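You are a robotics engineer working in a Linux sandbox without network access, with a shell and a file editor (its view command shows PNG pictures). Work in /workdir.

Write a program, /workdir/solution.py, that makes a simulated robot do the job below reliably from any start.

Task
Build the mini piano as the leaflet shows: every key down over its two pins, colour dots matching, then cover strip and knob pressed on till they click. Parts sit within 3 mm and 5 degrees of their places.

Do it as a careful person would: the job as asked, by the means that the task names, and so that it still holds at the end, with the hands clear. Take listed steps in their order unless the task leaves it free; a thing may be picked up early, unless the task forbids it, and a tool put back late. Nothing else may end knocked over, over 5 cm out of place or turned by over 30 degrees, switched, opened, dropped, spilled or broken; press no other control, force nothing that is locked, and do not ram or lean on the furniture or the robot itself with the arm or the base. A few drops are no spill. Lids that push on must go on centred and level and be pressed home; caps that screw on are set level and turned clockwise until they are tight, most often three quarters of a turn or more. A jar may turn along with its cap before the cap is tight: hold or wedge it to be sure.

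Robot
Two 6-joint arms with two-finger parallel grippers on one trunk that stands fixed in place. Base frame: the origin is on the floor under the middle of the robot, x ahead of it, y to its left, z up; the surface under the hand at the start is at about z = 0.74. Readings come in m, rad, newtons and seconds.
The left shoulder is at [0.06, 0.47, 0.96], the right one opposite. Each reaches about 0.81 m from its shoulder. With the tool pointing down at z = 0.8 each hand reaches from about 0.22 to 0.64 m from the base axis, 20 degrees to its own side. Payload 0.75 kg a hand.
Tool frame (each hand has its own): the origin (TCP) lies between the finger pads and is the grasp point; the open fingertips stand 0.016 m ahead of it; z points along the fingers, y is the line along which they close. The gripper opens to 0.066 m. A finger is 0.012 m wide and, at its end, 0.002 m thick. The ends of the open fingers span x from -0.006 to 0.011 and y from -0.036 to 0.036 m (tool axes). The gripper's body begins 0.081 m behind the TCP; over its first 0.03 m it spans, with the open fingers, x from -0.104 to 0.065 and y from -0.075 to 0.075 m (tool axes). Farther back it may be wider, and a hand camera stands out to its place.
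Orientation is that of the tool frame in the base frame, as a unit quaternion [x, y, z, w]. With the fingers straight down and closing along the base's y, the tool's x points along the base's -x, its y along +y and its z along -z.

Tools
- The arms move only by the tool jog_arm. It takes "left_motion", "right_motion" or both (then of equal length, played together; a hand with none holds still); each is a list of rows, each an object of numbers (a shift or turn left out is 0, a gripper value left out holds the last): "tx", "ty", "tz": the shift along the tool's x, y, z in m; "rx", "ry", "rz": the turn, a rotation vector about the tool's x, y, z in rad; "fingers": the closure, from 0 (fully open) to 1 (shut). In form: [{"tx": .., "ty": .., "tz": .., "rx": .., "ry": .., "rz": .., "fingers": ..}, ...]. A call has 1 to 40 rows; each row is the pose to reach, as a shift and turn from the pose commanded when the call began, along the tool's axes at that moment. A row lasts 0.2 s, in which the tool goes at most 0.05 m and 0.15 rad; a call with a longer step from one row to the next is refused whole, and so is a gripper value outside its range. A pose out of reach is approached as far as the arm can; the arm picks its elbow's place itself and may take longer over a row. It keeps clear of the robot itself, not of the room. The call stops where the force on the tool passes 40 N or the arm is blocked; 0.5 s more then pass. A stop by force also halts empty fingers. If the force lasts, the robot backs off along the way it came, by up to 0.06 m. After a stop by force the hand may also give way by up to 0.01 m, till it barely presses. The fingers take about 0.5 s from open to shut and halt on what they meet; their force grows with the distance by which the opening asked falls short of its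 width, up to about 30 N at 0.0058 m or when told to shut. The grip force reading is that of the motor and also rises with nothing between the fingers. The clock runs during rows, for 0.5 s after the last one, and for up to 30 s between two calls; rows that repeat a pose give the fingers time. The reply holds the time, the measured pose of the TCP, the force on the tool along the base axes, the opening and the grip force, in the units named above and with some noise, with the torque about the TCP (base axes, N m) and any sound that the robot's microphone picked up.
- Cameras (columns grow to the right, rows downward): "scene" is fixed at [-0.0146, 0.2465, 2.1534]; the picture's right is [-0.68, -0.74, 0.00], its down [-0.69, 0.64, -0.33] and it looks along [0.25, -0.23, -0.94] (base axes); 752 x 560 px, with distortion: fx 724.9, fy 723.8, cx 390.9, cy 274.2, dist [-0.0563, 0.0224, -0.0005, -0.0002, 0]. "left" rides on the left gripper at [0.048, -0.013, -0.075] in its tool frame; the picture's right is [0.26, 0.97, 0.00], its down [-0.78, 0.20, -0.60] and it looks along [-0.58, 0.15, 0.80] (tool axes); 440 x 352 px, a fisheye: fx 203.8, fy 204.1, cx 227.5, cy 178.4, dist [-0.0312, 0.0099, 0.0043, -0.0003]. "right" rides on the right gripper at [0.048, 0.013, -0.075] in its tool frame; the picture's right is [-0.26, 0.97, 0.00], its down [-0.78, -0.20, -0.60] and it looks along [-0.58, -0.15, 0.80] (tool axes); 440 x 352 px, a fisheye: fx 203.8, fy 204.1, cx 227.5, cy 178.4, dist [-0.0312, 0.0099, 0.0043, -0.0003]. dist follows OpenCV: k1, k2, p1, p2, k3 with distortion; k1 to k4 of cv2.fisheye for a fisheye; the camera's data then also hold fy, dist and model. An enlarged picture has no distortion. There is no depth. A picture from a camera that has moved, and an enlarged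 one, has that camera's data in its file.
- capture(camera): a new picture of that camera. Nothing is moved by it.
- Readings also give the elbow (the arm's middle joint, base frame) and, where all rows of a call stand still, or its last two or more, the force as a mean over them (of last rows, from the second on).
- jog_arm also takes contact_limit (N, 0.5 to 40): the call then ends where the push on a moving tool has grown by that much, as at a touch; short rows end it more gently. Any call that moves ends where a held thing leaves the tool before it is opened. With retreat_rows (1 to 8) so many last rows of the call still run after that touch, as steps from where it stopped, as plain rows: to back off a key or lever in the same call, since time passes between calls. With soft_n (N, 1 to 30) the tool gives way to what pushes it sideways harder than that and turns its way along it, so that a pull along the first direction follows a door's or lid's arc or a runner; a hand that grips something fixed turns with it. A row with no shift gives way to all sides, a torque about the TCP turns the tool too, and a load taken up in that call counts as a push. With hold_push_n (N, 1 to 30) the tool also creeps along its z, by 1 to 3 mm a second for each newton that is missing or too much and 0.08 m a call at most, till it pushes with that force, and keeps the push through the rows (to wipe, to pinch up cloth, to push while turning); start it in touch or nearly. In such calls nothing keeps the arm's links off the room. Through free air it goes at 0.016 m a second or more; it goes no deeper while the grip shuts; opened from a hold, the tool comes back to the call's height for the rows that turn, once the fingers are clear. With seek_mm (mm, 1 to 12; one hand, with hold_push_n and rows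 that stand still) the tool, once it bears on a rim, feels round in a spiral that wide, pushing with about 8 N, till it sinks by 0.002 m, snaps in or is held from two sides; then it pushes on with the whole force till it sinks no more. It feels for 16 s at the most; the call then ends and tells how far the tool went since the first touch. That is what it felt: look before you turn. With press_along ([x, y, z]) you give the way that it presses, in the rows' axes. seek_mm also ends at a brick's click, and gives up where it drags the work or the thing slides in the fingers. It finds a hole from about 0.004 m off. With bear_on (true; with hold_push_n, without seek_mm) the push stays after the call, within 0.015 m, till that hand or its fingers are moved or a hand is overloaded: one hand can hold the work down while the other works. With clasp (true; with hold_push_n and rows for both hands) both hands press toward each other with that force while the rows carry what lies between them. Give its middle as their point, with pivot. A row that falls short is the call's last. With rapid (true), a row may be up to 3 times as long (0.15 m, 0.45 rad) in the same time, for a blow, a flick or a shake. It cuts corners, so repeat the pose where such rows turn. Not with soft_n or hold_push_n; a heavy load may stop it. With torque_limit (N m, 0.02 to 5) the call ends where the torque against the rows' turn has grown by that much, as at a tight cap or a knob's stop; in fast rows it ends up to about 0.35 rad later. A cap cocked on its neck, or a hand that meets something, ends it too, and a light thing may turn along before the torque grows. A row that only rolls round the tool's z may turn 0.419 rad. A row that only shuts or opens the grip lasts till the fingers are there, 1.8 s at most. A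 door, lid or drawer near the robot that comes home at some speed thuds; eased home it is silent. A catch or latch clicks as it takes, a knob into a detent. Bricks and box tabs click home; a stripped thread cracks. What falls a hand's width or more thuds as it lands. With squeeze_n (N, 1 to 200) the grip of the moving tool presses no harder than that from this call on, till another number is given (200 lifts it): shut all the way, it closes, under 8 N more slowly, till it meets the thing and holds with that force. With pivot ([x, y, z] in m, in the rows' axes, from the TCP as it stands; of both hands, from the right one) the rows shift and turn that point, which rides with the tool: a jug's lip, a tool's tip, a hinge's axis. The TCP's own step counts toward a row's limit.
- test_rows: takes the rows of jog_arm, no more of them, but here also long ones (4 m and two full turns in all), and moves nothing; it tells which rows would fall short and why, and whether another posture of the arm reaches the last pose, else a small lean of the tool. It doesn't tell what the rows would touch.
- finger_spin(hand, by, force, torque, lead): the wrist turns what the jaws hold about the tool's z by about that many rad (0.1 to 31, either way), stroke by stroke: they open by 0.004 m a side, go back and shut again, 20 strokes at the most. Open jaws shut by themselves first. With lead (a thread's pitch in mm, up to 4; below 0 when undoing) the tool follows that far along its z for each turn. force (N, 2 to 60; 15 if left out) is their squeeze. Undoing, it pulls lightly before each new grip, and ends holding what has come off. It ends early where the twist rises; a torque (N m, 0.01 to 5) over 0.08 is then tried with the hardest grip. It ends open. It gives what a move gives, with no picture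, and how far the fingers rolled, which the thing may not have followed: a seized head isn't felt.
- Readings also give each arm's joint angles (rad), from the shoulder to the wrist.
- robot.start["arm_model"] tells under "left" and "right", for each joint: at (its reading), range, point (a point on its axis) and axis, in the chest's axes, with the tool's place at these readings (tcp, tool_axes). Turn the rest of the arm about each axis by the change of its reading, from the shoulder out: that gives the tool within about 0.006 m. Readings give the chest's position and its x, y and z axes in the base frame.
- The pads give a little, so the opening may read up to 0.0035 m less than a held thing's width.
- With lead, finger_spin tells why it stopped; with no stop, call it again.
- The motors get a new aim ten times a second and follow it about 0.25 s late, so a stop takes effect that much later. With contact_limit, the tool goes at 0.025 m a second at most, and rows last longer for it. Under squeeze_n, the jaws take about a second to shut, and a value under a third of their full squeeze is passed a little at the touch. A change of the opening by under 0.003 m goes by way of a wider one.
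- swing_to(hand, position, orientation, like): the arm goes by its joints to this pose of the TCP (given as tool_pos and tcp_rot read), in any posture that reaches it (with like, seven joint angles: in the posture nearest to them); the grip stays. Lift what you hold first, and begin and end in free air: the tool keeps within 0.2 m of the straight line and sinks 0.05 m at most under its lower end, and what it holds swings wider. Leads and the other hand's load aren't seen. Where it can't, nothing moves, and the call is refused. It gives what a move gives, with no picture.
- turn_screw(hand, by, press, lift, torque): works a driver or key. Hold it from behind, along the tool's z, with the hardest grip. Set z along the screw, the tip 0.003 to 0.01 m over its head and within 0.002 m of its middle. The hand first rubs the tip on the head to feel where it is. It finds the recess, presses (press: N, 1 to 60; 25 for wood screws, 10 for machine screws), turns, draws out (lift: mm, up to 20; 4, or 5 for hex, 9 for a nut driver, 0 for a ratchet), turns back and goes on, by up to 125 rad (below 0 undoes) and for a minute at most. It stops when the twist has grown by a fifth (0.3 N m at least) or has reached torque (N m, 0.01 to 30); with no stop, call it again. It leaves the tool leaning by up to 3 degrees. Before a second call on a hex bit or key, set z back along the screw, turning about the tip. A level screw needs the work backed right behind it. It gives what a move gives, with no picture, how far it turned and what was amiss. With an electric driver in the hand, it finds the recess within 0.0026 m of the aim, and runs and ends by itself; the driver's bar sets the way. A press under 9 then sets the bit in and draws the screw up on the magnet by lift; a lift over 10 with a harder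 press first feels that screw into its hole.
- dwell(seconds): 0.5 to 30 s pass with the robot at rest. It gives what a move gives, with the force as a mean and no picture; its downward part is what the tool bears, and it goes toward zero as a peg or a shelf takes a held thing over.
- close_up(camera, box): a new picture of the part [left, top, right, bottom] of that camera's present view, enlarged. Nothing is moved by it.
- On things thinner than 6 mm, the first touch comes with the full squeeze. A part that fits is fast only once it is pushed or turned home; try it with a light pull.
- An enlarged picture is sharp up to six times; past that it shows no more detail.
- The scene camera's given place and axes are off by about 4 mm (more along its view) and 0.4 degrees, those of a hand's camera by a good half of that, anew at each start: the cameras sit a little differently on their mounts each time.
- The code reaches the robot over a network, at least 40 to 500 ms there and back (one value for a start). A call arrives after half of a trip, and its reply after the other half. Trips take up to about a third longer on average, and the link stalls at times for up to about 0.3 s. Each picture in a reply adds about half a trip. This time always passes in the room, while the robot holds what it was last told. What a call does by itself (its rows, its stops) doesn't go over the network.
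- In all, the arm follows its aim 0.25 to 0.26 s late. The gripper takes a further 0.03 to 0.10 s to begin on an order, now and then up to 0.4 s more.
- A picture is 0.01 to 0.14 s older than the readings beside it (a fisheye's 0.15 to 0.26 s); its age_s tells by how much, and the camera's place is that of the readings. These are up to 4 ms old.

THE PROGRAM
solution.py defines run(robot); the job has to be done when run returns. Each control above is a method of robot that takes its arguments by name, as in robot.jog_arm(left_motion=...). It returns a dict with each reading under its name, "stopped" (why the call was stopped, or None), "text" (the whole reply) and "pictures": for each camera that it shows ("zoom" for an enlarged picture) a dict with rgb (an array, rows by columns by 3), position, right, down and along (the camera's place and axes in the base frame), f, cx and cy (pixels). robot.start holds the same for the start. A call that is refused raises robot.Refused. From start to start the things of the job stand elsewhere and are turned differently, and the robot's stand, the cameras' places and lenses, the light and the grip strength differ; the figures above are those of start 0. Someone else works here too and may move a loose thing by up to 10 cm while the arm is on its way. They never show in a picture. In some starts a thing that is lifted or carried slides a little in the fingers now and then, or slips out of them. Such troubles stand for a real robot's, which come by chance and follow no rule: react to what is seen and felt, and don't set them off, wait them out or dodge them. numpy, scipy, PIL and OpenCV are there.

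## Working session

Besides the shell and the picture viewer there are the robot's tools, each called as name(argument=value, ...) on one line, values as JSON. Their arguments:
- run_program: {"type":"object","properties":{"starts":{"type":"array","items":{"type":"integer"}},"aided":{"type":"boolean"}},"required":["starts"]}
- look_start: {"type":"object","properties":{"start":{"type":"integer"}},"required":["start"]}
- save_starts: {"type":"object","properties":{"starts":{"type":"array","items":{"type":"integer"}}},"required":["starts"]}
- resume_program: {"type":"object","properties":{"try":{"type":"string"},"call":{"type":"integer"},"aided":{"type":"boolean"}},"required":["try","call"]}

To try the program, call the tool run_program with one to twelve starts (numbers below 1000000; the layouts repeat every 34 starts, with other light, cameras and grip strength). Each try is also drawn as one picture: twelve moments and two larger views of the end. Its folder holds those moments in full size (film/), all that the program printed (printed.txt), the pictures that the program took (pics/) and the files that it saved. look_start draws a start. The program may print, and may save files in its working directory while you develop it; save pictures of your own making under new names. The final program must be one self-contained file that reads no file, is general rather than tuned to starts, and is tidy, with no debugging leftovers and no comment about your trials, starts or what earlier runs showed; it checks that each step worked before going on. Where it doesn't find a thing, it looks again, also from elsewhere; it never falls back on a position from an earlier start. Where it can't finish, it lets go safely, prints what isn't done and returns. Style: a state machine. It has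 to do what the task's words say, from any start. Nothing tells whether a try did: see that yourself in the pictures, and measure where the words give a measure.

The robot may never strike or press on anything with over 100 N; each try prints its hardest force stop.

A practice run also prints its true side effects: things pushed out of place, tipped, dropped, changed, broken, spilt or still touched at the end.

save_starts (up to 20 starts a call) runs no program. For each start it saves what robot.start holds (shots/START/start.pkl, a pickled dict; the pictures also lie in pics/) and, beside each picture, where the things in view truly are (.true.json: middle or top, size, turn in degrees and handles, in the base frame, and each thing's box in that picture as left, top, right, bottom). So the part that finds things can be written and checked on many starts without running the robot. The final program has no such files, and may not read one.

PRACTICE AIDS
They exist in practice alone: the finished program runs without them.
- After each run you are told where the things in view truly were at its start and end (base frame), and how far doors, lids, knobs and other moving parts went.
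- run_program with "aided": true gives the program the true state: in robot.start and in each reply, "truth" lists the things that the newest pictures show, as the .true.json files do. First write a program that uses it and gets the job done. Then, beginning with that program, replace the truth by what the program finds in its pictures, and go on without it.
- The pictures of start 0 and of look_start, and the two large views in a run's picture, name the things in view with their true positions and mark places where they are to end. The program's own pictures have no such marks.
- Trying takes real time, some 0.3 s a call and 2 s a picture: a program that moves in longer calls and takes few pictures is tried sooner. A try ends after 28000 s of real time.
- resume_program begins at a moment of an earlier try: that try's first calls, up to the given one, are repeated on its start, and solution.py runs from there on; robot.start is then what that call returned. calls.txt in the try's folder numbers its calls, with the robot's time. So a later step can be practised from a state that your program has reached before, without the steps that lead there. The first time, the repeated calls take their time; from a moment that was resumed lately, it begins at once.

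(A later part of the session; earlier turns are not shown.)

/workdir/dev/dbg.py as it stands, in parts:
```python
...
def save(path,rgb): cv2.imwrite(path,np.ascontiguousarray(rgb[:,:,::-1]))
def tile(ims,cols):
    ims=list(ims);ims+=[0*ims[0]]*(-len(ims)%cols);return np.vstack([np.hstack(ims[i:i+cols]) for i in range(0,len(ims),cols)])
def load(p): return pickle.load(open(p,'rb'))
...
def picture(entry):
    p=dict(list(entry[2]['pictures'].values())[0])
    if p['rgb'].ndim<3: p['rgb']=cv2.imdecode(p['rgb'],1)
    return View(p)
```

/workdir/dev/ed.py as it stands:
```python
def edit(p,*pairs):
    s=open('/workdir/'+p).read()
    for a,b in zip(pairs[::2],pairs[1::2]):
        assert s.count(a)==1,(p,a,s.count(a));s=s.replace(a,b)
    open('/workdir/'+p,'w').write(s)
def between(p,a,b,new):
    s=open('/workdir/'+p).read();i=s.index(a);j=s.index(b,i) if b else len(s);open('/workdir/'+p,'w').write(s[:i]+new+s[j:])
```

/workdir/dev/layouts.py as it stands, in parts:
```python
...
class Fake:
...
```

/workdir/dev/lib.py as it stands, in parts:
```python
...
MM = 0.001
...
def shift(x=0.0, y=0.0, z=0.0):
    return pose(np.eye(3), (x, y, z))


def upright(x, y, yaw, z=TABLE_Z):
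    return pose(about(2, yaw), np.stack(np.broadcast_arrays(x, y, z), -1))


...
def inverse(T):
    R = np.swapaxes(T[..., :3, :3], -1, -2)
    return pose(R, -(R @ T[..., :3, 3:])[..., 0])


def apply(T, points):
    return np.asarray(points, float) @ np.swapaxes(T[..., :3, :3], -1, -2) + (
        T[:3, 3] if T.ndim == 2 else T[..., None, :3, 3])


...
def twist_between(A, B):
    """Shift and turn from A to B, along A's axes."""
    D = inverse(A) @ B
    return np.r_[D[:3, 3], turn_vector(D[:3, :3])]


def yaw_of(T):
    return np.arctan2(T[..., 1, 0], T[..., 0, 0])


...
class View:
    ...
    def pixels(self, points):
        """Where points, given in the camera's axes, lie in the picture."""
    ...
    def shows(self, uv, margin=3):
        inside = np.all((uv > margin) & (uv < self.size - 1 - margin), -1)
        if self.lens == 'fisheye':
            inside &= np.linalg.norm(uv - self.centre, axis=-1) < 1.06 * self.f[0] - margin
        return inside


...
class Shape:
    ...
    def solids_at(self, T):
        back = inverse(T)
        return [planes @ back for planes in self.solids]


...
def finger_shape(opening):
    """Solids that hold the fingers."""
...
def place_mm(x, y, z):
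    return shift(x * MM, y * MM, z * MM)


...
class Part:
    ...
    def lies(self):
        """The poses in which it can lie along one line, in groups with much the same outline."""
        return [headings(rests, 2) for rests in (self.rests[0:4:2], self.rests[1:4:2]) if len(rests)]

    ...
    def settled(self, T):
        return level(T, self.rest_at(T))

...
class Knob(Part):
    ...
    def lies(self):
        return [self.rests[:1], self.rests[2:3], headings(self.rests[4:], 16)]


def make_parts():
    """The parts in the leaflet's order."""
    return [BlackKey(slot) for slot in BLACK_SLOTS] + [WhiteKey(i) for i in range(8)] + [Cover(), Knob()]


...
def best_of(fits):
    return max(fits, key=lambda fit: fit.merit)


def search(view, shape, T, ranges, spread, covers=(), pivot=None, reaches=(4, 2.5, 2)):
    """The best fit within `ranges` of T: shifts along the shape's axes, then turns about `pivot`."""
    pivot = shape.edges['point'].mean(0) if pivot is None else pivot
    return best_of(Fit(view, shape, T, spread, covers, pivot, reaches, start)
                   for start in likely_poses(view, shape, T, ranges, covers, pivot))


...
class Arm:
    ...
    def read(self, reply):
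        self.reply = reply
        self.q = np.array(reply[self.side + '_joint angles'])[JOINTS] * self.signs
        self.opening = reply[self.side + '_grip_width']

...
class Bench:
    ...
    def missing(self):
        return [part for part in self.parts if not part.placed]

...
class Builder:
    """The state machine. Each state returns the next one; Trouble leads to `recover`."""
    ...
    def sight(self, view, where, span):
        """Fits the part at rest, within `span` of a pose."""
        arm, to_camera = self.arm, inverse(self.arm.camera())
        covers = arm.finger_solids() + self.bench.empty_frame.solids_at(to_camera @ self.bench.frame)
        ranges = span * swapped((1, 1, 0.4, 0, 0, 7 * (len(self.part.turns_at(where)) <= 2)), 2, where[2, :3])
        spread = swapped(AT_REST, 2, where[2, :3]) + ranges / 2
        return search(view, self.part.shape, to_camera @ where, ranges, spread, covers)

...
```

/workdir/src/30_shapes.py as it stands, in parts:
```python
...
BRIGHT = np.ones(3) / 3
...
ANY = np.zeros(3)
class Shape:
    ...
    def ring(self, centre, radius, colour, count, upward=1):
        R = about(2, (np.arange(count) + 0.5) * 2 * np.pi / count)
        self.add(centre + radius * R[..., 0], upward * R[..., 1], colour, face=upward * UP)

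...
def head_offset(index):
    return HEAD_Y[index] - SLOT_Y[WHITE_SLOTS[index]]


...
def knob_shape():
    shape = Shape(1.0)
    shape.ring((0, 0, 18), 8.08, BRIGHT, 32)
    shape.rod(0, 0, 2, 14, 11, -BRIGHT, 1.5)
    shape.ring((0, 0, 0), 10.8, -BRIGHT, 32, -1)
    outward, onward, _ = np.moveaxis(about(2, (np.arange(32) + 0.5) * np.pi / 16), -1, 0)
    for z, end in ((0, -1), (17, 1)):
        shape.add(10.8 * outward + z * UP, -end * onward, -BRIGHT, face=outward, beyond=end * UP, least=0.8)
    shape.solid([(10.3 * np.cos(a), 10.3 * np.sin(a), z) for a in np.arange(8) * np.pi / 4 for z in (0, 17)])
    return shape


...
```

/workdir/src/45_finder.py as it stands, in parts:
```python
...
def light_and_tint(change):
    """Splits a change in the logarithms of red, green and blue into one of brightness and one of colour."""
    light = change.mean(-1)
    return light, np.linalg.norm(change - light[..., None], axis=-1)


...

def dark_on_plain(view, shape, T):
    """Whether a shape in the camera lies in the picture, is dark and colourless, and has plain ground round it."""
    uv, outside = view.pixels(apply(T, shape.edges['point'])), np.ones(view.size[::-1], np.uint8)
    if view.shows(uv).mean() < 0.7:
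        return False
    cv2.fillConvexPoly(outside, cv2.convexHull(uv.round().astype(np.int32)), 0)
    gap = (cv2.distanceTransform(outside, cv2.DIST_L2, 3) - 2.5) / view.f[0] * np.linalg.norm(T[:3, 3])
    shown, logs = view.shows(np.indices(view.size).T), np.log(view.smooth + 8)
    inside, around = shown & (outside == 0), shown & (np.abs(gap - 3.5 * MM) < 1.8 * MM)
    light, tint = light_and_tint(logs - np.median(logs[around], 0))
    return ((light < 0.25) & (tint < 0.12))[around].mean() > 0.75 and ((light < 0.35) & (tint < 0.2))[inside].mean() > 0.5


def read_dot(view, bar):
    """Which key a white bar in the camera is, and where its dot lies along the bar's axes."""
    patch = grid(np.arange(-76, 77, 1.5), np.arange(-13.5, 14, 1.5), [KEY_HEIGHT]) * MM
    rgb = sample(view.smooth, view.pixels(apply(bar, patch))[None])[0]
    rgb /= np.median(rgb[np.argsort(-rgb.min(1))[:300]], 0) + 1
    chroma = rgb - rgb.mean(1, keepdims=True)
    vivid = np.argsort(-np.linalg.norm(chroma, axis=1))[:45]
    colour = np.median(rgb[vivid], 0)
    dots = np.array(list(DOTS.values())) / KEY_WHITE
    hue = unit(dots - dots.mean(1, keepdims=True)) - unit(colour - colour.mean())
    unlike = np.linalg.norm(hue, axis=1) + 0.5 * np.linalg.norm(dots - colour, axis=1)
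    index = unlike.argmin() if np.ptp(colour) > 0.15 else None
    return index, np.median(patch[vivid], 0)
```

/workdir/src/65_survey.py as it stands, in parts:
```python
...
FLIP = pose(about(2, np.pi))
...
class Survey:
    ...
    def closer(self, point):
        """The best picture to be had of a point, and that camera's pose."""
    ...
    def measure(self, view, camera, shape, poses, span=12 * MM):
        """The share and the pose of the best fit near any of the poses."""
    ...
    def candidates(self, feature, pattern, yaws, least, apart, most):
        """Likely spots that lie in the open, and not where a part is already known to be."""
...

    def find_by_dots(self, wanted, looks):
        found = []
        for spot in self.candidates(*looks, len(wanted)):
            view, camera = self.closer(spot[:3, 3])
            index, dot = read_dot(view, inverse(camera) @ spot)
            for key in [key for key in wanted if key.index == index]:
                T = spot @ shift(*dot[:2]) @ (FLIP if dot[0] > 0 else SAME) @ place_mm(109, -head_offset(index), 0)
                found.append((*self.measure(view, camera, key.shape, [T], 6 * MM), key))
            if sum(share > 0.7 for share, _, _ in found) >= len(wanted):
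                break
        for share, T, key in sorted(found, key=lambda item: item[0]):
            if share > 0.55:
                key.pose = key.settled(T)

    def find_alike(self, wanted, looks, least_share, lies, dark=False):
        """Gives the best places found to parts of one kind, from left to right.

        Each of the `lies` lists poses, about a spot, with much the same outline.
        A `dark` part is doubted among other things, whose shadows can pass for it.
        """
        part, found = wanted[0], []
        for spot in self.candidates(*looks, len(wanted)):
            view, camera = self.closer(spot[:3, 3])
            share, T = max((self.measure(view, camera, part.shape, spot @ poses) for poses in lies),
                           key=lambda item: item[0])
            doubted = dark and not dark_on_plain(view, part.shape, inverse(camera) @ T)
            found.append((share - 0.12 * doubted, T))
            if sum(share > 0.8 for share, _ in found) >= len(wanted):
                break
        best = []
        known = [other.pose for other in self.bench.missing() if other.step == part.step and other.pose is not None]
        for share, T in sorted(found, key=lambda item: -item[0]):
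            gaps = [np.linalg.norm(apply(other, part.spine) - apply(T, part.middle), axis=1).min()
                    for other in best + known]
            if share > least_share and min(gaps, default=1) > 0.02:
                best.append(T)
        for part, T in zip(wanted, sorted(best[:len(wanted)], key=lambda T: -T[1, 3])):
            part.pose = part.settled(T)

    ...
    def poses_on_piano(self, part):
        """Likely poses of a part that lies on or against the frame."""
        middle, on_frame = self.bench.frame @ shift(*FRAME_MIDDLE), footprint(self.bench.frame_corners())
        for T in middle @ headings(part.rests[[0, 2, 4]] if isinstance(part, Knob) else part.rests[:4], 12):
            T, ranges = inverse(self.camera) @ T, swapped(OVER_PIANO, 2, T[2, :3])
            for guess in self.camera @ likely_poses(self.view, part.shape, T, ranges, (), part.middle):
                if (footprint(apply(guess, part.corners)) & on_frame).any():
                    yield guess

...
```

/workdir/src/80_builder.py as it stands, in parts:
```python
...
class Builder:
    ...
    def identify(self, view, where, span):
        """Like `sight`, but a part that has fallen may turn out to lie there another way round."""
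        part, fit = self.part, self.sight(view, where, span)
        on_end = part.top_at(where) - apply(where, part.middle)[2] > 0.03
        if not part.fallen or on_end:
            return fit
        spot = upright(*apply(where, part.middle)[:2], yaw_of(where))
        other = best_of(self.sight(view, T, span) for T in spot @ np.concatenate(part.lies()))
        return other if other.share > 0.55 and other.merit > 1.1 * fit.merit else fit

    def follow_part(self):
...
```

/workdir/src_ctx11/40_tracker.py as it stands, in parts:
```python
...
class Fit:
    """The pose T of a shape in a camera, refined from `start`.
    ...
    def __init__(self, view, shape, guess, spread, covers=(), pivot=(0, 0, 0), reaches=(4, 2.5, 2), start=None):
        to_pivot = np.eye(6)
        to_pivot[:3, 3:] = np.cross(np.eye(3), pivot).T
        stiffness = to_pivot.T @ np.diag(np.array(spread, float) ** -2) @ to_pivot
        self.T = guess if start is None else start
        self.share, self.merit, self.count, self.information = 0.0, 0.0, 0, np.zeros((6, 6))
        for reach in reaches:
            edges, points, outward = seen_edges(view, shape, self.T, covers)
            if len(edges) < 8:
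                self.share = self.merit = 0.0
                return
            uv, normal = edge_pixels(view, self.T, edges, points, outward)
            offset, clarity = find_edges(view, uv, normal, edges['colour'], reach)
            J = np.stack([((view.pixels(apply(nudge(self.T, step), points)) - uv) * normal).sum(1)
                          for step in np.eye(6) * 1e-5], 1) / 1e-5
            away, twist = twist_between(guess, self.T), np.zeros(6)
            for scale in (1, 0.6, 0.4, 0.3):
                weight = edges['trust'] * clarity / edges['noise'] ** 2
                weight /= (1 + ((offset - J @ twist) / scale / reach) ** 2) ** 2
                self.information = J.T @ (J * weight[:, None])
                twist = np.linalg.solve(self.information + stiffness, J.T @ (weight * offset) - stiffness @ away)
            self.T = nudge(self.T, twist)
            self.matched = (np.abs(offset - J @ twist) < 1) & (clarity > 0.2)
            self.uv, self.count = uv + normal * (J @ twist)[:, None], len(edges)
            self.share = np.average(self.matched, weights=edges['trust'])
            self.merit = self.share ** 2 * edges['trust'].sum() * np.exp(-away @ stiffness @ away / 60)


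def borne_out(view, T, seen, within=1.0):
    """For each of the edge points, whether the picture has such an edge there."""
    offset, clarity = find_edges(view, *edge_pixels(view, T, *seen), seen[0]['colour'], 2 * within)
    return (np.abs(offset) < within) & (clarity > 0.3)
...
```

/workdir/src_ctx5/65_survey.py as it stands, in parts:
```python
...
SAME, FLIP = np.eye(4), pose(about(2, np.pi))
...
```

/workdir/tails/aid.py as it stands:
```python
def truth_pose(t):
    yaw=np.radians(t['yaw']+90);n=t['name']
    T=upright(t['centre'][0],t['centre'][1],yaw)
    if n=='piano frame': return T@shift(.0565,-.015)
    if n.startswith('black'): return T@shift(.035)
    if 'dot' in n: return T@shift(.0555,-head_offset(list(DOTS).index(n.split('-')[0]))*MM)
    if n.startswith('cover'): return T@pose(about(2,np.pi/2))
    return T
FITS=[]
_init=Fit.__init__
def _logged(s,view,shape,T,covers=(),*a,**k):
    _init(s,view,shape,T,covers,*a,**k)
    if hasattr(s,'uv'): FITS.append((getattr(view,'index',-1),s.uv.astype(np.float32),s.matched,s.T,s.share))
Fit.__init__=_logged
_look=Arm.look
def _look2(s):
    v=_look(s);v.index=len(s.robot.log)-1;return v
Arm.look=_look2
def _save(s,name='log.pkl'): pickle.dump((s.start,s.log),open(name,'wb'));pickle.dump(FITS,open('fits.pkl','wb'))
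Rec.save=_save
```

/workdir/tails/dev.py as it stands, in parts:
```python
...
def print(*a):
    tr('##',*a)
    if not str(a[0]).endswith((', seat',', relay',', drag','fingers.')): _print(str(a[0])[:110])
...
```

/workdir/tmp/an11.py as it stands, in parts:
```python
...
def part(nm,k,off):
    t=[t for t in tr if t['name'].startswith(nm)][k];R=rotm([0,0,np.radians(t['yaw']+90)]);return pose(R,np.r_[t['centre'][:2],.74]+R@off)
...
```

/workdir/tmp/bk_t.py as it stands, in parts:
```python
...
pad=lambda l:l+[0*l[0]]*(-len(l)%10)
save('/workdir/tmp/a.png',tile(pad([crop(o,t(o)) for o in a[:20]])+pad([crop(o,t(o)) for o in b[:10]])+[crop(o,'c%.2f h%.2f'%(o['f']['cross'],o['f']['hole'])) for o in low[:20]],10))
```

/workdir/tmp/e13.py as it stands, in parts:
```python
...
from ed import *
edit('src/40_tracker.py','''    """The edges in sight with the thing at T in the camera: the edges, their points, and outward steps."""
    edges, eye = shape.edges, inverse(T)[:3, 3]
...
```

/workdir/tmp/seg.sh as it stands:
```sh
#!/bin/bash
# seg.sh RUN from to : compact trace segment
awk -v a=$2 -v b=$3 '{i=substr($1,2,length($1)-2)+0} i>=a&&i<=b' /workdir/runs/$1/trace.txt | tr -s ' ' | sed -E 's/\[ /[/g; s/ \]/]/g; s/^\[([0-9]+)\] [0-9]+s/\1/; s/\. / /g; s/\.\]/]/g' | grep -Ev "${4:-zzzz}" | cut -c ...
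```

```bash
cd /workdir; export OMP_NUM_THREADS=1; cat > tmp/id1.py <<'EOF'
import sys,re,glob,time; sys.path.insert(0,'/workdir/dev')
from layouts import *
parts={p.name.split()[0]:p for p in make_parts()};OUT=[]
class A:
    def camera(s): return s.C
    def finger_solids(s): return s.cv
for d in sorted(sum([glob.glob('/workdir/runs/%s*'%t) for t in sys.argv[2:]],[])):
    n=int(d.split('start')[1]);st,log=load(d+'/log.pkl');F=load(d+'/fits.pkl')
    state=part='';lines=open(d+'/trace.txt').read().split('\n');by={}
    for f in F: by.setdefault(f[0],[]).append(f)
    B=Builder(Fake(st));B.bench.frame=shift(5,5,0)
    for l in lines:
        m=re.match(r'\[\S+\] \S+ -> (\w+)',l)
        if m: state=m.group(1)
        m=re.search(r'## (\w+).*: (left|right) arm',l)
        if m: part=m.group(1)
        a=re.match(r'\[(\d+)\] \S+  sight ([\d.]+)/(\d+)',l)
        if not(a and state in('approach','check_spot') and part!='cover'): continue
        i=int(a.group(1));c=[f for f in by.get(i,[]) if abs(f[4]-float(a.group(2)))<.006 and len(f[1])==int(a.group(3))]
        if not c: continue
        f=c[0];v=picture(log[i]);P=parts[part];W=P.settled(v.T@f[3]);cam=log[i][1]['camera']
        op=next(e[2][cam+'_grip_width'] for e in log[i::-1] if cam+'_grip_width' in e[2])
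        B.arm=A();B.arm.C=W@inverse(f[3]);B.arm.cv=finger_shape(op).solids_at(inverse(B.arms[cam=='left'].mount));B.part=P
        fit=B.sight(v,W,.016);spot=upright(*apply(W,P.middle)[:2],yaw_of(W));alt=[]
        t0=time.time()
        for T in spot@np.concatenate(P.lies()):
            o=B.sight(v,T,.016);R=twist_between(fit.T,o.T)[3:]
            if part=='knob': differs=fit.T[:3,2]@o.T[:3,2]<.9
            else: differs=np.linalg.norm(R)>.5
            if differs: alt.append(o)
        o=best_of(alt);rest=lambda f:int(np.argmax(P.rests[:,2,:3]@(B.arm.C@f.T)[2,:3]))
        OUT.append(dict(tag='%d:%d'%(n,i),part=part,state=state,rest=rest(fit),share=fit.share,orest=rest(o),oshare=o.share,ratio=o.merit/(fit.merit+1e-6),fit=fit,other=o,entry=log[i],t=time.time()-t0))
pickle.dump(OUT,open(sys.argv[1],'wb'))
EOF
(python3 tmp/id1.py tmp/id_a.pkl 029_start188 029_start190 029_start191 029_start193 028_start171 028_start184 > tmp/p3.txt 2>&1 &); time python3 tmp/id1.py tmp/id_b.pkl 029_start195 029_start197 029_start200 029_start201 028_start172 028_start175 028_start179; sleep 30; cat tmp/p3.txt; wc -l tmp/p1.txt; grep "STUCK\|CLEAR\|Error" tmp/p1.txt
cat > tmp/id2.py <<'EOF'
import sys; sys.path.insert(0,'/workdir/dev')
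from dbg import *
S=load('tmp/id_a.pkl')+load('tmp/id_b.pkl');np.set_printoptions(precision=2)
kind=lambda o:o['part'] if o['part'] in('black','knob','pink') else 'white'
for k in('black','white','pink','knob'):
    for up in(True,False):
        A=[o for o in S if kind(o)==k and (o['rest']==0)==up and (o['rest']!=4 or k=='knob') and max(o['share'],o['oshare'])>.55]
        if A: print(k,up,len(A),np.percentile([o['ratio'] for o in A],[0,50,90,100]),'t %.1f'%np.mean([o['t'] for o in A]),['%s %s r%d %.2f>r%d %.2f x%.2f'%(o['tag'],o['part'][:3],o['rest'],o['share'],o['orest'],o['oshare'],o['ratio']) for o in A if o['ratio']>.88])
EOF
python3 tmp/id2.py
```

```text
68 tmp/p1.txt
black True 140 [0.29 0.58 0.79 1.2 ] t 0.8 ['171:127 bla r0 0.79>r0 0.70 x0.94', '171:172 bla r0 0.72>r0 0.67 x1.05', '188:222 bla r0 0.67>r0 0.65 x1.06', '193:118 bla r0 0.66>r0 0.66 x1.20', '193:170 bla r0 0.67>r0 0.59 x0.88', '193:219 bla r0 0.71>r0 0.67 x0.98', '197:84 bla r0 0.71>r0 0.72 x1.16', '197:377 bla r0 0.40>r2 0.57 x1.07']
black False 12 [0.72 1.74 2.32 2.78] t 0.7 ['195:170 bla r2 0.68>r0 0.59 x2.27', '195:278 bla r3 0.55>r0 0.47 x1.54', '195:308 bla r2 0.67>r0 0.54 x1.75', '195:358 bla r2 0.89>r0 0.68 x1.82', '195:360 bla r2 0.83>r0 0.70 x1.78', '195:390 bla r2 0.64>r2 0.62 x1.20', '197:169 bla r2 0.82>r0 0.66 x1.74', '197:348 bla r2 0.70>r0 0.63 x2.32', '197:350 bla r2 0.75>r0 0.73 x2.78', '200:181 bla r3 0.56>r1 0.58 x1.08', '200:250 bla r2 0.57>r3 0.48 x1.06']
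white True 203 [0.3  0.44 0.75 1.58] t 1.1 ['172:304 ora r0 0.99>r2 0.95 x0.88', '172:342 ora r0 0.56>r2 0.73 x1.58', '197:784 gre r0 0.56>r2 0.63 x1.16', '197:808 gre r0 0.48>r2 0.58 x1.29', '197:871 blu r0 0.64>r2 0.67 x1.04', '200:365 ora r0 0.88>r2 0.89 x0.95', '200:390 ora r0 0.82>r2 0.86 x0.97', '200:407 ora r0 0.87>r2 0.87 x0.90']
white False 18 [0.43 0.8  1.   1.01] t 1.1 ['191:478 gre r1 1.00>r3 0.91 x0.92', '193:274 ora r1 1.00>r3 1.00 x1.00', '193:289 ora r1 1.00>r3 1.00 x1.00', '193:291 ora r1 1.00>r3 1.00 x1.00', '197:732 gre r3 1.00>r1 0.95 x0.91', '197:747 gre r3 0.94>r1 0.88 x0.91', '197:749 gre r3 0.94>r1 1.00 x0.94', '197:837 blu r2 0.58>r0 0.57 x1.01']
pink True 23 [0.68 0.8  1.81 2.04] t 1.1 ['190:587 pin r0 0.74>r0 1.00 x1.82', '190:589 pin r0 0.71>r0 1.00 x1.88', '190:636 pin r0 0.64>r0 0.89 x2.04', '190:651 pin r0 0.63>r0 0.80 x1.63', '190:653 pin r0 0.75>r0 1.00 x1.76', '200:512 pin r0 0.83>r0 0.88 x0.94']
pink False 5 [1.   1.3  1.42 1.44] t 0.9 ['190:535 pin r2 0.85>r2 0.97 x1.30', '190:550 pin r2 0.80>r2 0.96 x1.44', '190:552 pin r2 0.82>r2 0.96 x1.39', '190:1562 pin r3 0.99>r1 0.99 x1.00', '193:555 pin r1 1.00>r3 1.00 x1.00']
knob True 11 [0.55 0.59 0.71 0.88] t 0.8 []
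knob False 12 [0.37 0.96 2.26 2.55] t 0.9 ['193:826 kno r4 0.40>r4 0.64 x1.56', '193:842 kno r4 0.40>r0 0.58 x1.64', '193:907 kno r4 0.71>r2 0.75 x1.11', '193:911 kno r4 0.48>r4 0.77 x2.55', '193:984 kno r2 0.47>r4 0.86 x2.33', '193:1027 kno r4 0.64>r4 0.68 x1.11']
real	4m4.702s
user	3m59.596s
sys	0m1.626s
```

```bash
cd /workdir; cat > tmp/id3.py <<'EOF'
import sys; sys.path.insert(0,'/workdir/dev')
from dbg import *
S={o['tag']:o for o in load('tmp/id_a.pkl')+load('tmp/id_b.pkl')};N=230;ims=[]
for t in sys.argv[1:]:
    o=S[t];v=picture(o['entry']);uv=o['fit'].uv;c=uv.mean(0);h=max(25,np.abs(uv-c).max()*1.4)
    M=np.array([[2*h/N,0,c[0]-h],[0,2*h/N,c[1]-h]]);im=cv2.warpAffine((255*(v.rgb/255)**.6).astype(np.uint8),M,(N,N),flags=cv2.WARP_INVERSE_MAP|cv2.INTER_CUBIC)
    cv2.putText(im,t,(2,11),0,.4,(255,255,0),1);cv2.putText(im,'r%d %.2f>r%d %.2f'%(o['rest'],o['share'],o['orest'],o['oshare']),(2,N-4),0,.4,(255,255,0),1);ims.append(im)
save('tmp/a.png',tile(ims,6))
EOF
python3 tmp/id3.py 195:170 195:278 195:308 195:358 197:169 197:348 200:181 193:118 197:84 188:222 172:342 197:784 197:871 193:274 193:555 193:826 193:842 193:907 193:911 193:984 193:1027 200:512 200:365 197:837
```

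```text
(no output)
```

View /workdir/tmp/a.png

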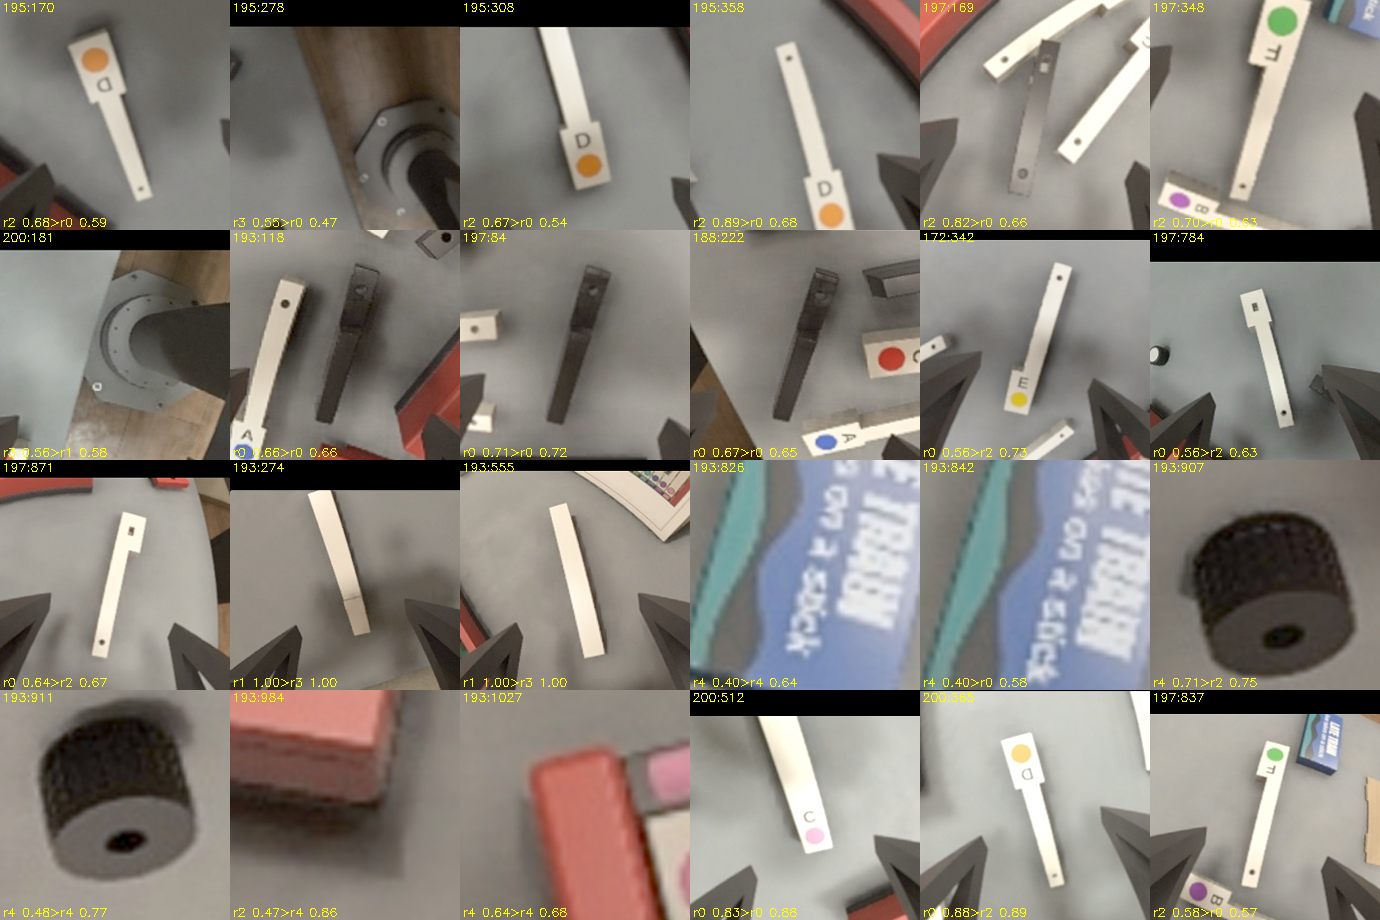

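```bash
cd /workdir; bash tmp/seg.sh 028_start172 300 372 "meas\|cal \|load \|frame 0\|ERR\|rival" | cut -c1-190 | head -60
```

```text
300 -> check_seat
301 frame 0.89/526 [0.2 0.1 0.7 -3.3 0.1 0.3]
301 -> choose
301 ## orange key: right arm, seat
301 -> approach cost 3.5 grip [-94 0 9.6] z [1.2 0 -9.9] x -1.0 src [240.7 -628.2] goal [465.2 -188.3]
304 sight 0.99/155 [0.2 -0.5 -0.7 -2.9 -0.7 -1.3] tip [0.9 4.1 62.3]
304 cal 0.99 [0.2 -0.5 -0.7 -2.9 -0.7 -1.3] -> [0.3 -0.4 -0.6 -3 -0.7 -1.2]
304 -> grasp
306 sight 0.84/154 [-0.1 1.1 0.4 -1.9 -1.1 2] tip [0.8 3.3 19.4]
307 !! ["right hand out of reach, approached as far as the arm can: row 5 (row 5: the arm would meet the robot's body; s
307 ## Trouble in grasp: the right arm was stopped: out of reach
311 -> survey
318 meas 416 0.69 [474.3 198.2]
318 meas 416 0.43 [480.8 202.8]
319 meas 416 0.24 [782.5 93.6]
319 meas 416 0.33 [686.6 58.7]
320 meas 416 0.27 [665.7 -225.6]
320 meas 416 0.22 [671.4 -225.6]
321 meas 416 0.15 [695.2 -59]
321 meas 416 0.16 [684.1 46.3]
321 unfound []
321 -> choose
321 -> inspect
325 sight 0.62/113 [1.9 3.7 -3.1 0.1 -0.4 -44.5] tip [27.9 17.1 70.2]
325 -> choose
325 ## orange key: left arm, relay
325 -> approach cost 3.4 grip [-62 0 4.6] z [1.2 -0 -9.9] x 1.0 src [474.3 198.2] goal [466.1 62.7]
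327 sight 0.62/112 [0.3 2.5 -2.8 0.1 -0.6 -46.6] tip [-0.3 -5.4 62.1]
327 cal 0.62 [0.3 2.5 -2.8 0.1 -0.6 -46.6] -> [0.2 2.2 -2.6 0.2 -1 -46.5]
327 -> grasp
329 sight 0.44/144 [0.2 0.3 -0 -0.2 -0 2.6] tip [-0.3 -0.7 23.9]
331 sight 0.45/141 [0.1 -0.2 0.6 -0.4 -0.1 -2.7] tip [0.1 0.2 0.8]
334 load 0.53/90 [0.6 -0.2 -0 -0.9 -0.1 -1.3] at [-62.5 0.1 5.5] w 12.1
334 -> set_down
336 load 0.50/90 [0 0 0 0.1 -0.2 -1.3] at [-62.5 -0 5.5] w 12.1
341 -> check_spot
342 sight 0.51/136 [0.2 -0.5 -2.1 0 -0.3 -42.1] tip [-0.6 -1.3 60.2]
342 -> survey
351 meas 416 0.53 [470 62.7]
351 meas 416 0.35 [473.7 58.2]
352 meas 416 0.26 [693.9 69.9]
352 meas 416 0.33 [686.6 58.7]
353 meas 416 0.27 [665.7 -225.6]
353 meas 416 0.21 [671.5 -225.6]
354 meas 416 0.15 [695.2 -59]
354 meas 416 0.16 [684.1 46.3]
355 meas 392 0.00 [440.2 227.7]
355 meas 396 0.00 [357.7 102.6]
355 meas 416 0.90 [527 -468.5]
355 meas 416 0.85 [373.4 -47.8]
355 meas 396 0.00 [600.3 -107.8]
355 meas 380 1.00 [469.6 -438.5]
355 meas 224 1.00 [269.2 -193.9]
355 meas 144 1.00 [613.6 -209.1]
355 meas 3506 0.85 [465.2 -247]
355 unfound ['orange key']
362 meas 416 0.53 [470 62.7]
362 meas 416 0.35 [473.7 58.2]
363 meas 416 0.24 [784.1 94]
363 meas 416 0.33 [686.6 58.7]
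```

```bash
cd /workdir; git status 2>/dev/null | head -3; diff -rq src src_ctx11; for n in 188 190 191 193 195 197 200 201; do grep -B14 -- "-> inspect" runs/029_start$n/trace.txt | grep "meas \(392\|396\|416\|380\|400\|404\|408\|412\)" | awk '{print $5}' | awk '$1>0.6' | sort -r | tr '\n' ' '; echo; done
```

```text
Files src/30_shapes.py and src_ctx11/30_shapes.py differ
Files src/35_parts.py and src_ctx11/35_parts.py differ
Files src/45_finder.py and src_ctx11/45_finder.py differ
Files src/50_arm.py and src_ctx11/50_arm.py differ
Files src/60_planner.py and src_ctx11/60_planner.py differ
Files src/65_survey.py and src_ctx11/65_survey.py differ
Files src/80_builder.py and src_ctx11/80_builder.py differ
0.96 0.78 0.71 0.70 0.69 0.68 0.67 0.66 0.64 0.63 0.63 0.63 
0.95 0.92 0.91 0.91 0.91 0.78 0.78 0.72 0.68 0.68 0.68 0.68 0.68 0.68 0.67 
0.85 
0.99 0.94 0.94 0.92 0.72 0.70 
0.97 0.97 0.97 0.97 0.75 0.75 0.75 0.75 0.69 0.69 0.69 0.68 0.67 
0.88 0.77 0.72 0.72 0.72 0.71 0.69 0.69 0.66 0.65 0.65 
1.00 0.96 0.94 0.80 0.76 0.72 0.71 
0.72 0.72 0.69 0.69 
```

```bash
cd /workdir; cat > tmp/e15.py <<'EOF'
import sys; sys.path.insert(0,'/workdir/dev')
from ed import *
edit('src/30_shapes.py','''    shape.ring((0, 0, 0), 10.8, -BRIGHT, 32, -1)
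''','''    shape.ring((0, 0, 0), 10.8, ANY, 32, -1)
    shape.ring((0, 0, 0), 3.2, -BRIGHT, 16, -1)
''')
between('src/45_finder.py','def dark_on_plain','def read_dot','''def dark_and_plain(view, shape, T):
    """Whether a shape in the camera is seen dark and colourless, and whether the ground round it is plain."""
    uv, outside = view.pixels(apply(T, shape.edges['point'])), np.ones(view.size[::-1], np.uint8)
    if view.shows(uv).mean() < 0.7:
        return False, False
    cv2.fillConvexPoly(outside, cv2.convexHull(uv.round().astype(np.int32)), 0)
    gap = (cv2.distanceTransform(outside, cv2.DIST_L2, 3) - 2.5) / view.f[0] * np.linalg.norm(T[:3, 3])
    shown, logs = view.shows(np.indices(view.size).T), np.log(view.smooth + 8)
    inside, around = shown & (outside == 0), shown & (np.abs(gap - 3.5 * MM) < 1.8 * MM)
    light, tint = light_and_tint(logs - np.median(logs[around], 0))
    dark, plain = (light < 0.35) & (tint < 0.2), (light < 0.25) & (tint < 0.12)
    return dark[inside].mean() > 0.5, plain[around].mean() > 0.75


''')
edit('src/65_survey.py','''            doubted = dark and not dark_on_plain(view, part.shape, inverse(camera) @ T)
            found.append((share - 0.12 * doubted, T))
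''','''            shaded, alone = dark_and_plain(view, part.shape, inverse(camera) @ T) if dark else (True, True)
            found.append((share * shaded * (1 if alone else 0.85), T))
''')
between('src/65_survey.py','    def find_by_dots','    def find_alike','''    def find_by_dots(self, wanted, looks):
        """Finds white keys, also such as turn up away from where they were thought to be."""
        keys, found = [part for part in self.bench.missing() if isinstance(part, WhiteKey)], []
        for spot in self.candidates(*looks, len(wanted)):
            view, camera = self.closer(spot[:3, 3])
            index, dot = read_dot(view, inverse(camera) @ spot)
            for key in [key for key in keys if key.index == index]:
                T = spot @ shift(*dot[:2]) @ (FLIP if dot[0] > 0 else SAME) @ place_mm(109, -head_offset(index), 0)
                found.append((*self.measure(view, camera, key.shape, [T], 6 * MM), key))
            if sum(share > 0.7 and key in wanted for share, _, key in found) >= len(wanted):
                break
        for share, T, key in sorted(found, key=lambda item: item[0]):
            if share > (0.55 if key in wanted else 0.8):
                key.pose = key.settled(T)

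''')
edit('src/65_survey.py','part.rests[[0, 2, 4]] if','part.rests[0:4:2] if')
edit('src/80_builder.py','''        other = best_of(self.sight(view, T, span) for T in spot @ np.concatenate(part.lies()))
        return other if other.share > 0.55 and other.merit > 1.1 * fit.merit else fit
''','''        other = max((self.sight(view, T, span) for T in spot @ np.concatenate(part.lies())), key=Fit.sure_share)
        return other if other.sure_share() > max(0.6, fit.sure_share() + 0.07) else fit
''')
edit('src/40_tracker.py','''np.exp(-away @ stiffness @ away / 60)
''','''np.exp(-away @ stiffness @ away / 60)

    def sure_share(self):
        """The share, less what chance may add to it with so few points."""
        return self.share - (self.count + 1) ** -0.5
''')
edit('tmp/id1.py',"o=best_of(alt)","o=max(alt,key=Fit.sure_share)","ratio=o.merit/(fit.merit+1e-6)","ratio=o.sure_share()-fit.sure_share()")
edit('tmp/id2.py',"if o['ratio']>.88","if o['ratio']>.02")
EOF
python3 tmp/e15.py && python3 build.py tails/dev.py; export OMP_NUM_THREADS=1
(python3 tmp/id1.py tmp/id_a.pkl 029_start188 029_start190 029_start191 029_start193 028_start171 > tmp/p3.txt 2>&1 &); time python3 tmp/id1.py tmp/id_b.pkl 029_start197 029_start200 029_start201 028_start175 028_start179 028_start184; sleep 20; cat tmp/p3.txt; python3 tmp/id2.py
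```

```text
black True 132 [-0.38  0.34  0.74  1.2 ] t 0.8 ['171:54 bla r0 0.83>r0 0.61 x0.62', '171:76 bla r0 0.71>r0 0.54 x0.66', '171:112 bla r0 0.83>r0 0.68 x0.77', '171:127 bla r0 0.79>r0 0.70 x0.94', '171:130 bla r0 0.75>r0 0.62 x0.79', '171:155 bla r0 0.74>r0 0.51 x0.54', '171:172 bla r0 0.72>r0 0.67 x1.05', '171:175 bla r0 0.79>r0 0.59 x0.64', '171:218 bla r0 0.76>r0 0.66 x0.75', '171:234 bla r0 0.81>r0 0.61 x0.57', '171:237 bla r0 0.83>r0 0.63 x0.68', '184:57 bla r0 0.84>r0 0.58 x0.48', '184:81 bla r0 0.81>r0 0.56 x0.47', '184:119 bla r0 0.95>r0 0.57 x0.35', '184:136 bla r0 0.81>r0 0.62 x0.58', '184:139 bla r0 0.82>r0 0.62 x0.58', '184:162 bla r0 0.83>r0 0.62 x0.64', '184:177 bla r0 0.77>r0 0.63 x0.79', '184:180 bla r0 0.83>r0 0.65 x0.71', '184:207 bla r0 0.88>r0 0.58 x0.44', '184:224 bla r0 0.89>r0 0.70 x0.61', '184:226 bla r0 0.76>r0 0.65 x0.86', '188:54 bla r0 0.95>r0 0.65 x0.46', '188:79 bla r0 0.93>r0 0.54 x0.34', '188:101 bla r0 0.89>r0 0.63 x0.58', '188:162 bla r0 0.78>r0 0.53 x0.50', '188:164 bla r0 0.68>r0 0.52 x0.67', '188:207 bla r0 0.90>r0 0.75 x0.80', '188:222 bla r0 0.67>r0 0.65 x1.06', '188:225 bla r0 0.80>r0 0.60 x0.47', '188:252 bla r0 0.77>r0 0.59 x0.67', '188:269 bla r0 0.81>r0 0.70 x0.84', '188:272 bla r0 0.79>r0 0.54 x0.47', '188:296 bla r0 0.93>r2 0.78 x0.34', '188:319 bla r0 0.81>r0 0.60 x0.62', '188:321 bla r0 0.85>r0 0.62 x0.64', '190:53 bla r0 0.89>r0 0.60 x0.50', '190:82 bla r0 0.87>r0 0.66 x0.57', '190:112 bla r0 0.80>r0 0.58 x0.62', '190:147 bla r0 0.84>r0 0.65 x0.52', '190:167 bla r0 0.83>r0 0.70 x0.61', '190:170 bla r0 0.91>r0 0.60 x0.43', '190:202 bla r0 0.86>r0 0.68 x0.61', '190:223 bla r0 0.88>r0 0.67 x0.59', '190:226 bla r0 0.82>r0 0.63 x0.72', '191:56 bla r0 0.81>r0 0.59 x0.50', '191:80 bla r0 0.84>r0 0.57 x0.54', '191:115 bla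 r0 0.75>r0 0.48 x0.39', '191:132 bla r0 0.82>r0 0.73 x0.70', '191:135 bla r0 0.96>r0 0.69 x0.52', '191:162 bla r0 0.87>r0 0.68 x0.62', '191:177 bla r0 0.89>r0 0.79 x0.74', '191:180 bla r0 0.93>r0 0.69 x0.55', '191:209 bla r0 0.85>r2 0.72 x0.34', '191:227 bla r0 0.89>r0 0.65 x0.50', '191:230 bla r0 0.94>r0 0.68 x0.56', '193:42 bla r0 0.83>r0 0.69 x0.71', '193:65 bla r0 0.79>r0 0.62 x0.60', '193:103 bla r0 0.84>r0 0.63 x0.65', '193:118 bla r0 0.66>r0 0.66 x1.20', '193:121 bla r0 0.86>r0 0.60 x0.54', '193:150 bla r0 0.88>r0 0.65 x0.70', '193:170 bla r0 0.67>r0 0.59 x0.88', '193:173 bla r0 0.86>r0 0.60 x0.49', '193:202 bla r0 0.83>r0 0.71 x0.74', '193:219 bla r0 0.71>r0 0.67 x0.98', '193:222 bla r0 0.81>r0 0.62 x0.68', '184:226 bla r0 0.76>r2 0.90 x0.09', '197:84 bla r0 0.71>r2 0.91 x0.16', '197:204 bla r0 0.86>r2 0.93 x0.02', '197:377 bla r0 0.40>r2 0.57 x0.14', '200:209 bla r0 0.50>r3 0.60 x0.06', '200:211 bla r0 0.42>r2 0.58 x0.12', '201:193 bla r0 0.86>r2 0.99 x0.09', '201:208 bla r0 0.83>r2 0.93 x0.06']
black False 6 [0.   0.01 0.4  0.72] t 0.7 ['188:126 bla r3 0.84>r0 0.50 x0.72', '197:350 bla r2 0.75>r2 0.84 x0.08', '200:181 bla r3 0.56>r2 0.59 x0.03']
white True 186 [-0.38  0.37  0.51  0.85] t 1.1 ['171:262 ora r0 0.97>r2 0.90 x0.80', '171:285 red r0 0.83>r2 0.69 x0.63', '171:300 red r0 0.98>r2 0.70 x0.47', '171:303 red r0 0.96>r2 0.65 x0.41', '171:329 yel r0 1.00>r2 0.74 x0.48', '171:344 yel r0 0.92>r2 0.72 x0.53', '171:347 yel r0 0.98>r1 0.81 x0.39', '171:382 tea r0 1.00>r2 0.65 x0.46', '171:406 blu r0 0.97>r2 0.69 x0.47', '171:460 gre r0 1.00>r2 0.67 x0.44', '171:475 gre r0 1.00>r2 0.67 x0.45', '171:478 gre r0 0.95>r2 0.61 x0.38', '171:510 pur r0 0.98>r2 0.66 x0.45', '171:529 pur r0 0.98>r2 0.66 x0.45', '171:532 pur r0 0.97>r0 0.65 x0.39', '184:251 red r0 0.84>r2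 0.55 x0.40', '184:271 ora r0 0.99>r2 0.90 x0.75', '184:297 yel r0 0.99>r2 0.68 x0.48', '184:312 yel r0 0.81>r3 0.69 x0.38', '184:315 yel r0 0.92>r2 0.59 x0.42', '184:341 tea r0 0.94>r2 0.57 x0.38', '184:399 gre r0 0.83>r1 0.65 x0.44', '184:414 gre r0 0.80>r2 0.50 x0.34', '184:417 gre r0 0.97>r2 0.63 x0.38', '184:500 blu r0 0.83>r2 0.52 x0.41', '184:516 blu r0 0.80>r2 0.55 x0.48', '184:519 blu r0 0.98>r2 0.72 x0.50', '184:550 pur r0 0.86>r2 0.62 x0.51', '184:565 pur r0 1.00>r2 0.72 x0.44', '184:568 pur r0 0.97>r2 0.62 x0.36', '188:352 red r0 0.88>r2 0.56 x0.40', '188:408 ora r0 0.99>r2 0.93 x0.82', '188:437 ora r0 0.98>r2 0.92 x0.84', '188:461 yel r0 0.79>r2 0.50 x0.37', '188:479 yel r0 0.80>r2 0.50 x0.37', '188:482 yel r0 0.79>r2 0.48 x0.32', '188:554 tea r0 0.99>r2 0.66 x0.43', '188:577 blu r0 0.98>r2 0.70 x0.32', '188:642 gre r0 0.90>r2 0.61 x0.41', '188:697 pur r0 0.97>r2 0.71 x0.49', '188:719 pur r0 0.95>r2 0.61 x0.38', '188:722 pur r0 1.00>r0 0.71 x0.38', '190:253 red r0 0.82>r2 0.47 x0.30', '190:284 ora r0 0.87>r2 0.75 x0.68', '190:344 red r0 0.96>r2 0.70 x0.50', '190:347 red r0 0.95>r2 0.68 x0.46', '190:381 yel r0 0.98>r2 0.67 x0.43', '190:396 yel r0 0.99>r2 0.70 x0.51', '190:399 yel r0 0.86>r2 0.55 x0.40', '190:431 tea r0 0.95>r2 0.65 x0.54', '190:457 blu r0 0.88>r0 0.60 x0.38', '190:770 gre r0 0.85>r0 0.55 x0.44', '190:785 gre r0 1.00>r2 0.65 x0.38', '190:788 gre r0 0.80>r2 0.45 x0.30', '190:944 blu r0 0.93>r2 0.62 x0.41', '190:946 blu r0 0.95>r2 0.60 x0.34', '190:971 pur r0 0.98>r2 0.64 x0.39', '190:986 pur r0 0.98>r2 0.69 x0.50', '190:989 pur r0 0.97>r0 0.64 x0.38', '190:1101 pur r0 0.94>r2 0.65 x0.49', '190:1103 pur r0 0.98>r2 0.65 x0.45', '190:1172 pur r0 0.81>r2 0.54 x0.46', '190:1174 pur r0 0.99>r0 0.70 x0.41', '190:1233 pur r0 0.92>r2 0.68 x0.38', '190:1235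 pur r0 0.98>r2 0.67 x0.47', '190:1308 pur r0 1.00>r2 0.63 x0.36', '190:1377 pur r0 0.93>r0 0.73 x0.42', '190:1379 pur r0 0.93>r0 0.73 x0.43', '190:1426 pur r0 0.78>r2 0.52 x0.44', '190:1428 pur r0 0.98>r2 0.64 x0.44', '190:1495 pur r0 0.96>r2 0.64 x0.45', '190:1497 pur r0 0.97>r2 0.65 x0.45', '190:1559 pur r0 0.95>r2 0.65 x0.47', '191:261 ora r0 1.00>r2 0.92 x0.75', '191:296 red r0 1.00>r2 0.68 x0.42', '191:311 red r0 1.00>r2 0.68 x0.48', '191:314 red r0 0.98>r2 0.75 x0.43', '191:334 yel r0 0.99>r2 0.71 x0.51', '191:349 yel r0 0.95>r2 0.62 x0.45', '191:352 yel r0 0.98>r0 0.65 x0.38', '191:380 tea r0 0.99>r2 0.70 x0.36', '191:405 blu r0 0.97>r2 0.71 x0.60', '191:451 gre r0 1.00>r2 0.67 x0.44', '191:512 gre r0 0.96>r2 0.61 x0.37', '191:515 gre r0 0.95>r2 0.62 x0.42', '191:541 pur r0 0.95>r2 0.56 x0.34', '191:562 pur r0 0.89>r2 0.57 x0.37', '191:565 pur r0 0.97>r0 0.65 x0.38', '193:245 ora r0 1.00>r2 0.91 x0.75', '193:324 ora r0 0.95>r2 0.90 x0.85', '193:326 ora r0 0.98>r2 0.92 x0.79', '193:354 red r0 0.96>r2 0.71 x0.49', '193:372 red r0 0.92>r2 0.69 x0.51', '193:375 red r0 0.94>r2 0.64 x0.42', '193:398 yel r0 0.98>r2 0.72 x0.52', '193:421 yel r0 0.99>r2 0.75 x0.50', '193:436 yel r0 1.00>r2 0.72 x0.43', '193:439 yel r0 0.92>r2 0.59 x0.43', '193:465 tea r0 0.93>r2 0.65 x0.47', '193:496 blu r0 0.97>r2 0.72 x0.59', '193:616 gre r0 0.98>r2 0.66 x0.41', '193:678 gre r0 0.95>r2 0.67 x0.46', '193:681 gre r0 0.97>r2 0.62 x0.37', '193:710 pur r0 0.90>r2 0.64 x0.51', '197:784 gre r0 0.56>r2 0.63 x0.07', '197:808 gre r0 0.48>r2 0.58 x0.09', '197:871 blu r0 0.64>r2 0.67 x0.03', '200:390 ora r0 0.82>r2 0.86 x0.03']
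white False 18 [-0.29  0.47  1.    1.  ] t 1.1 ['184:446 gre r2 0.97>r0 0.64 x0.44', '190:309 red r2 0.90>r0 0.66 x0.54', '190:864 blu r2 0.95>r0 0.69 x0.56', '190:883 blu r2 0.85>r0 0.60 x0.47', '190:885 blu r2 0.89>r0 0.60 x0.47', '190:1048 pur r2 0.97>r0 0.62 x0.46', '190:1064 pur r2 0.86>r0 0.53 x0.43', '190:1066 pur r2 0.92>r0 0.59 x0.47', '191:478 gre r1 1.00>r3 0.91 x0.92', '193:274 ora r1 1.00>r3 1.00 x1.00', '193:289 ora r1 1.00>r3 1.00 x1.00', '193:291 ora r1 1.00>r3 1.00 x1.00', '193:646 gre r3 1.00>r1 0.96 x0.77', '197:749 gre r3 0.94>r1 1.00 x0.05']
pink True 22 [-0.13  0.72  1.82  2.04] t 1.0 ['171:436 pin r0 1.00>r2 0.89 x0.71', '184:370 pin r0 1.00>r2 0.95 x0.82', '188:621 pin r0 1.00>r2 0.93 x0.80', '190:494 pin r0 1.00>r2 0.95 x0.82', '190:587 pin r0 0.74>r0 1.00 x1.82', '190:589 pin r0 0.71>r0 1.00 x1.88', '190:636 pin r0 0.64>r0 0.89 x2.04', '190:651 pin r0 0.63>r0 0.80 x1.63', '190:653 pin r0 0.75>r0 1.00 x1.76', '191:427 pin r0 1.00>r2 0.89 x0.69', '193:523 pin r0 0.95>r2 0.87 x0.78', '193:589 pin r0 1.00>r2 0.94 x0.82', '193:591 pin r0 1.00>r2 0.92 x0.73', '200:512 pin r0 0.83>r0 0.88 x0.04']
pink False 5 [1.   1.3  1.42 1.44] t 0.9 ['190:535 pin r2 0.85>r2 0.97 x1.30', '190:550 pin r2 0.80>r2 0.96 x1.44', '190:552 pin r2 0.82>r2 0.96 x1.39', '190:1562 pin r3 0.99>r1 0.99 x1.00', '193:555 pin r1 1.00>r3 1.00 x1.00']
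knob True 9 [-0.37  0.58  0.74  0.88] t 0.8 ['171:585 kno r0 1.00>r4 0.68 x0.55', '188:814 kno r0 1.00>r2 0.94 x0.88', '188:903 kno r0 1.00>r2 0.84 x0.71', '188:905 kno r0 1.00>r4 0.92 x0.62', '191:652 kno r0 1.00>r4 1.00 x0.69', '193:796 kno r0 1.00>r4 0.62 x0.58']
knob False 12 [0.37 0.96 2.26 2.55] t 0.9 ['188:886 kno r4 1.00>r4 0.79 x0.62', '188:888 kno r4 1.00>r4 0.77 x0.59', '193:826 kno r4 0.40>r4 0.64 x1.56', '193:828 kno r4 0.75>r4 0.46 x0.37', '193:842 kno r4 0.40>r0 0.58 x1.64', '193:871 kno r4 0.67>r2 0.62 x0.81', '193:888 kno r4 0.69>r4 0.86 x0.76', '193:890 kno r4 0.67>r0 0.56 x0.71', '193:907 kno r4 0.71>r2 0.75 x1.11', '193:911 kno r4 0.48>r4 0.77 x2.55', '193:984 kno r2 0.47>r4 0.86 x2.33', '193:1027 kno r4 0.64>r4 0.68 x1.11']
real	3m10.453s
user	3m7.438s
sys	0m0.787s
```

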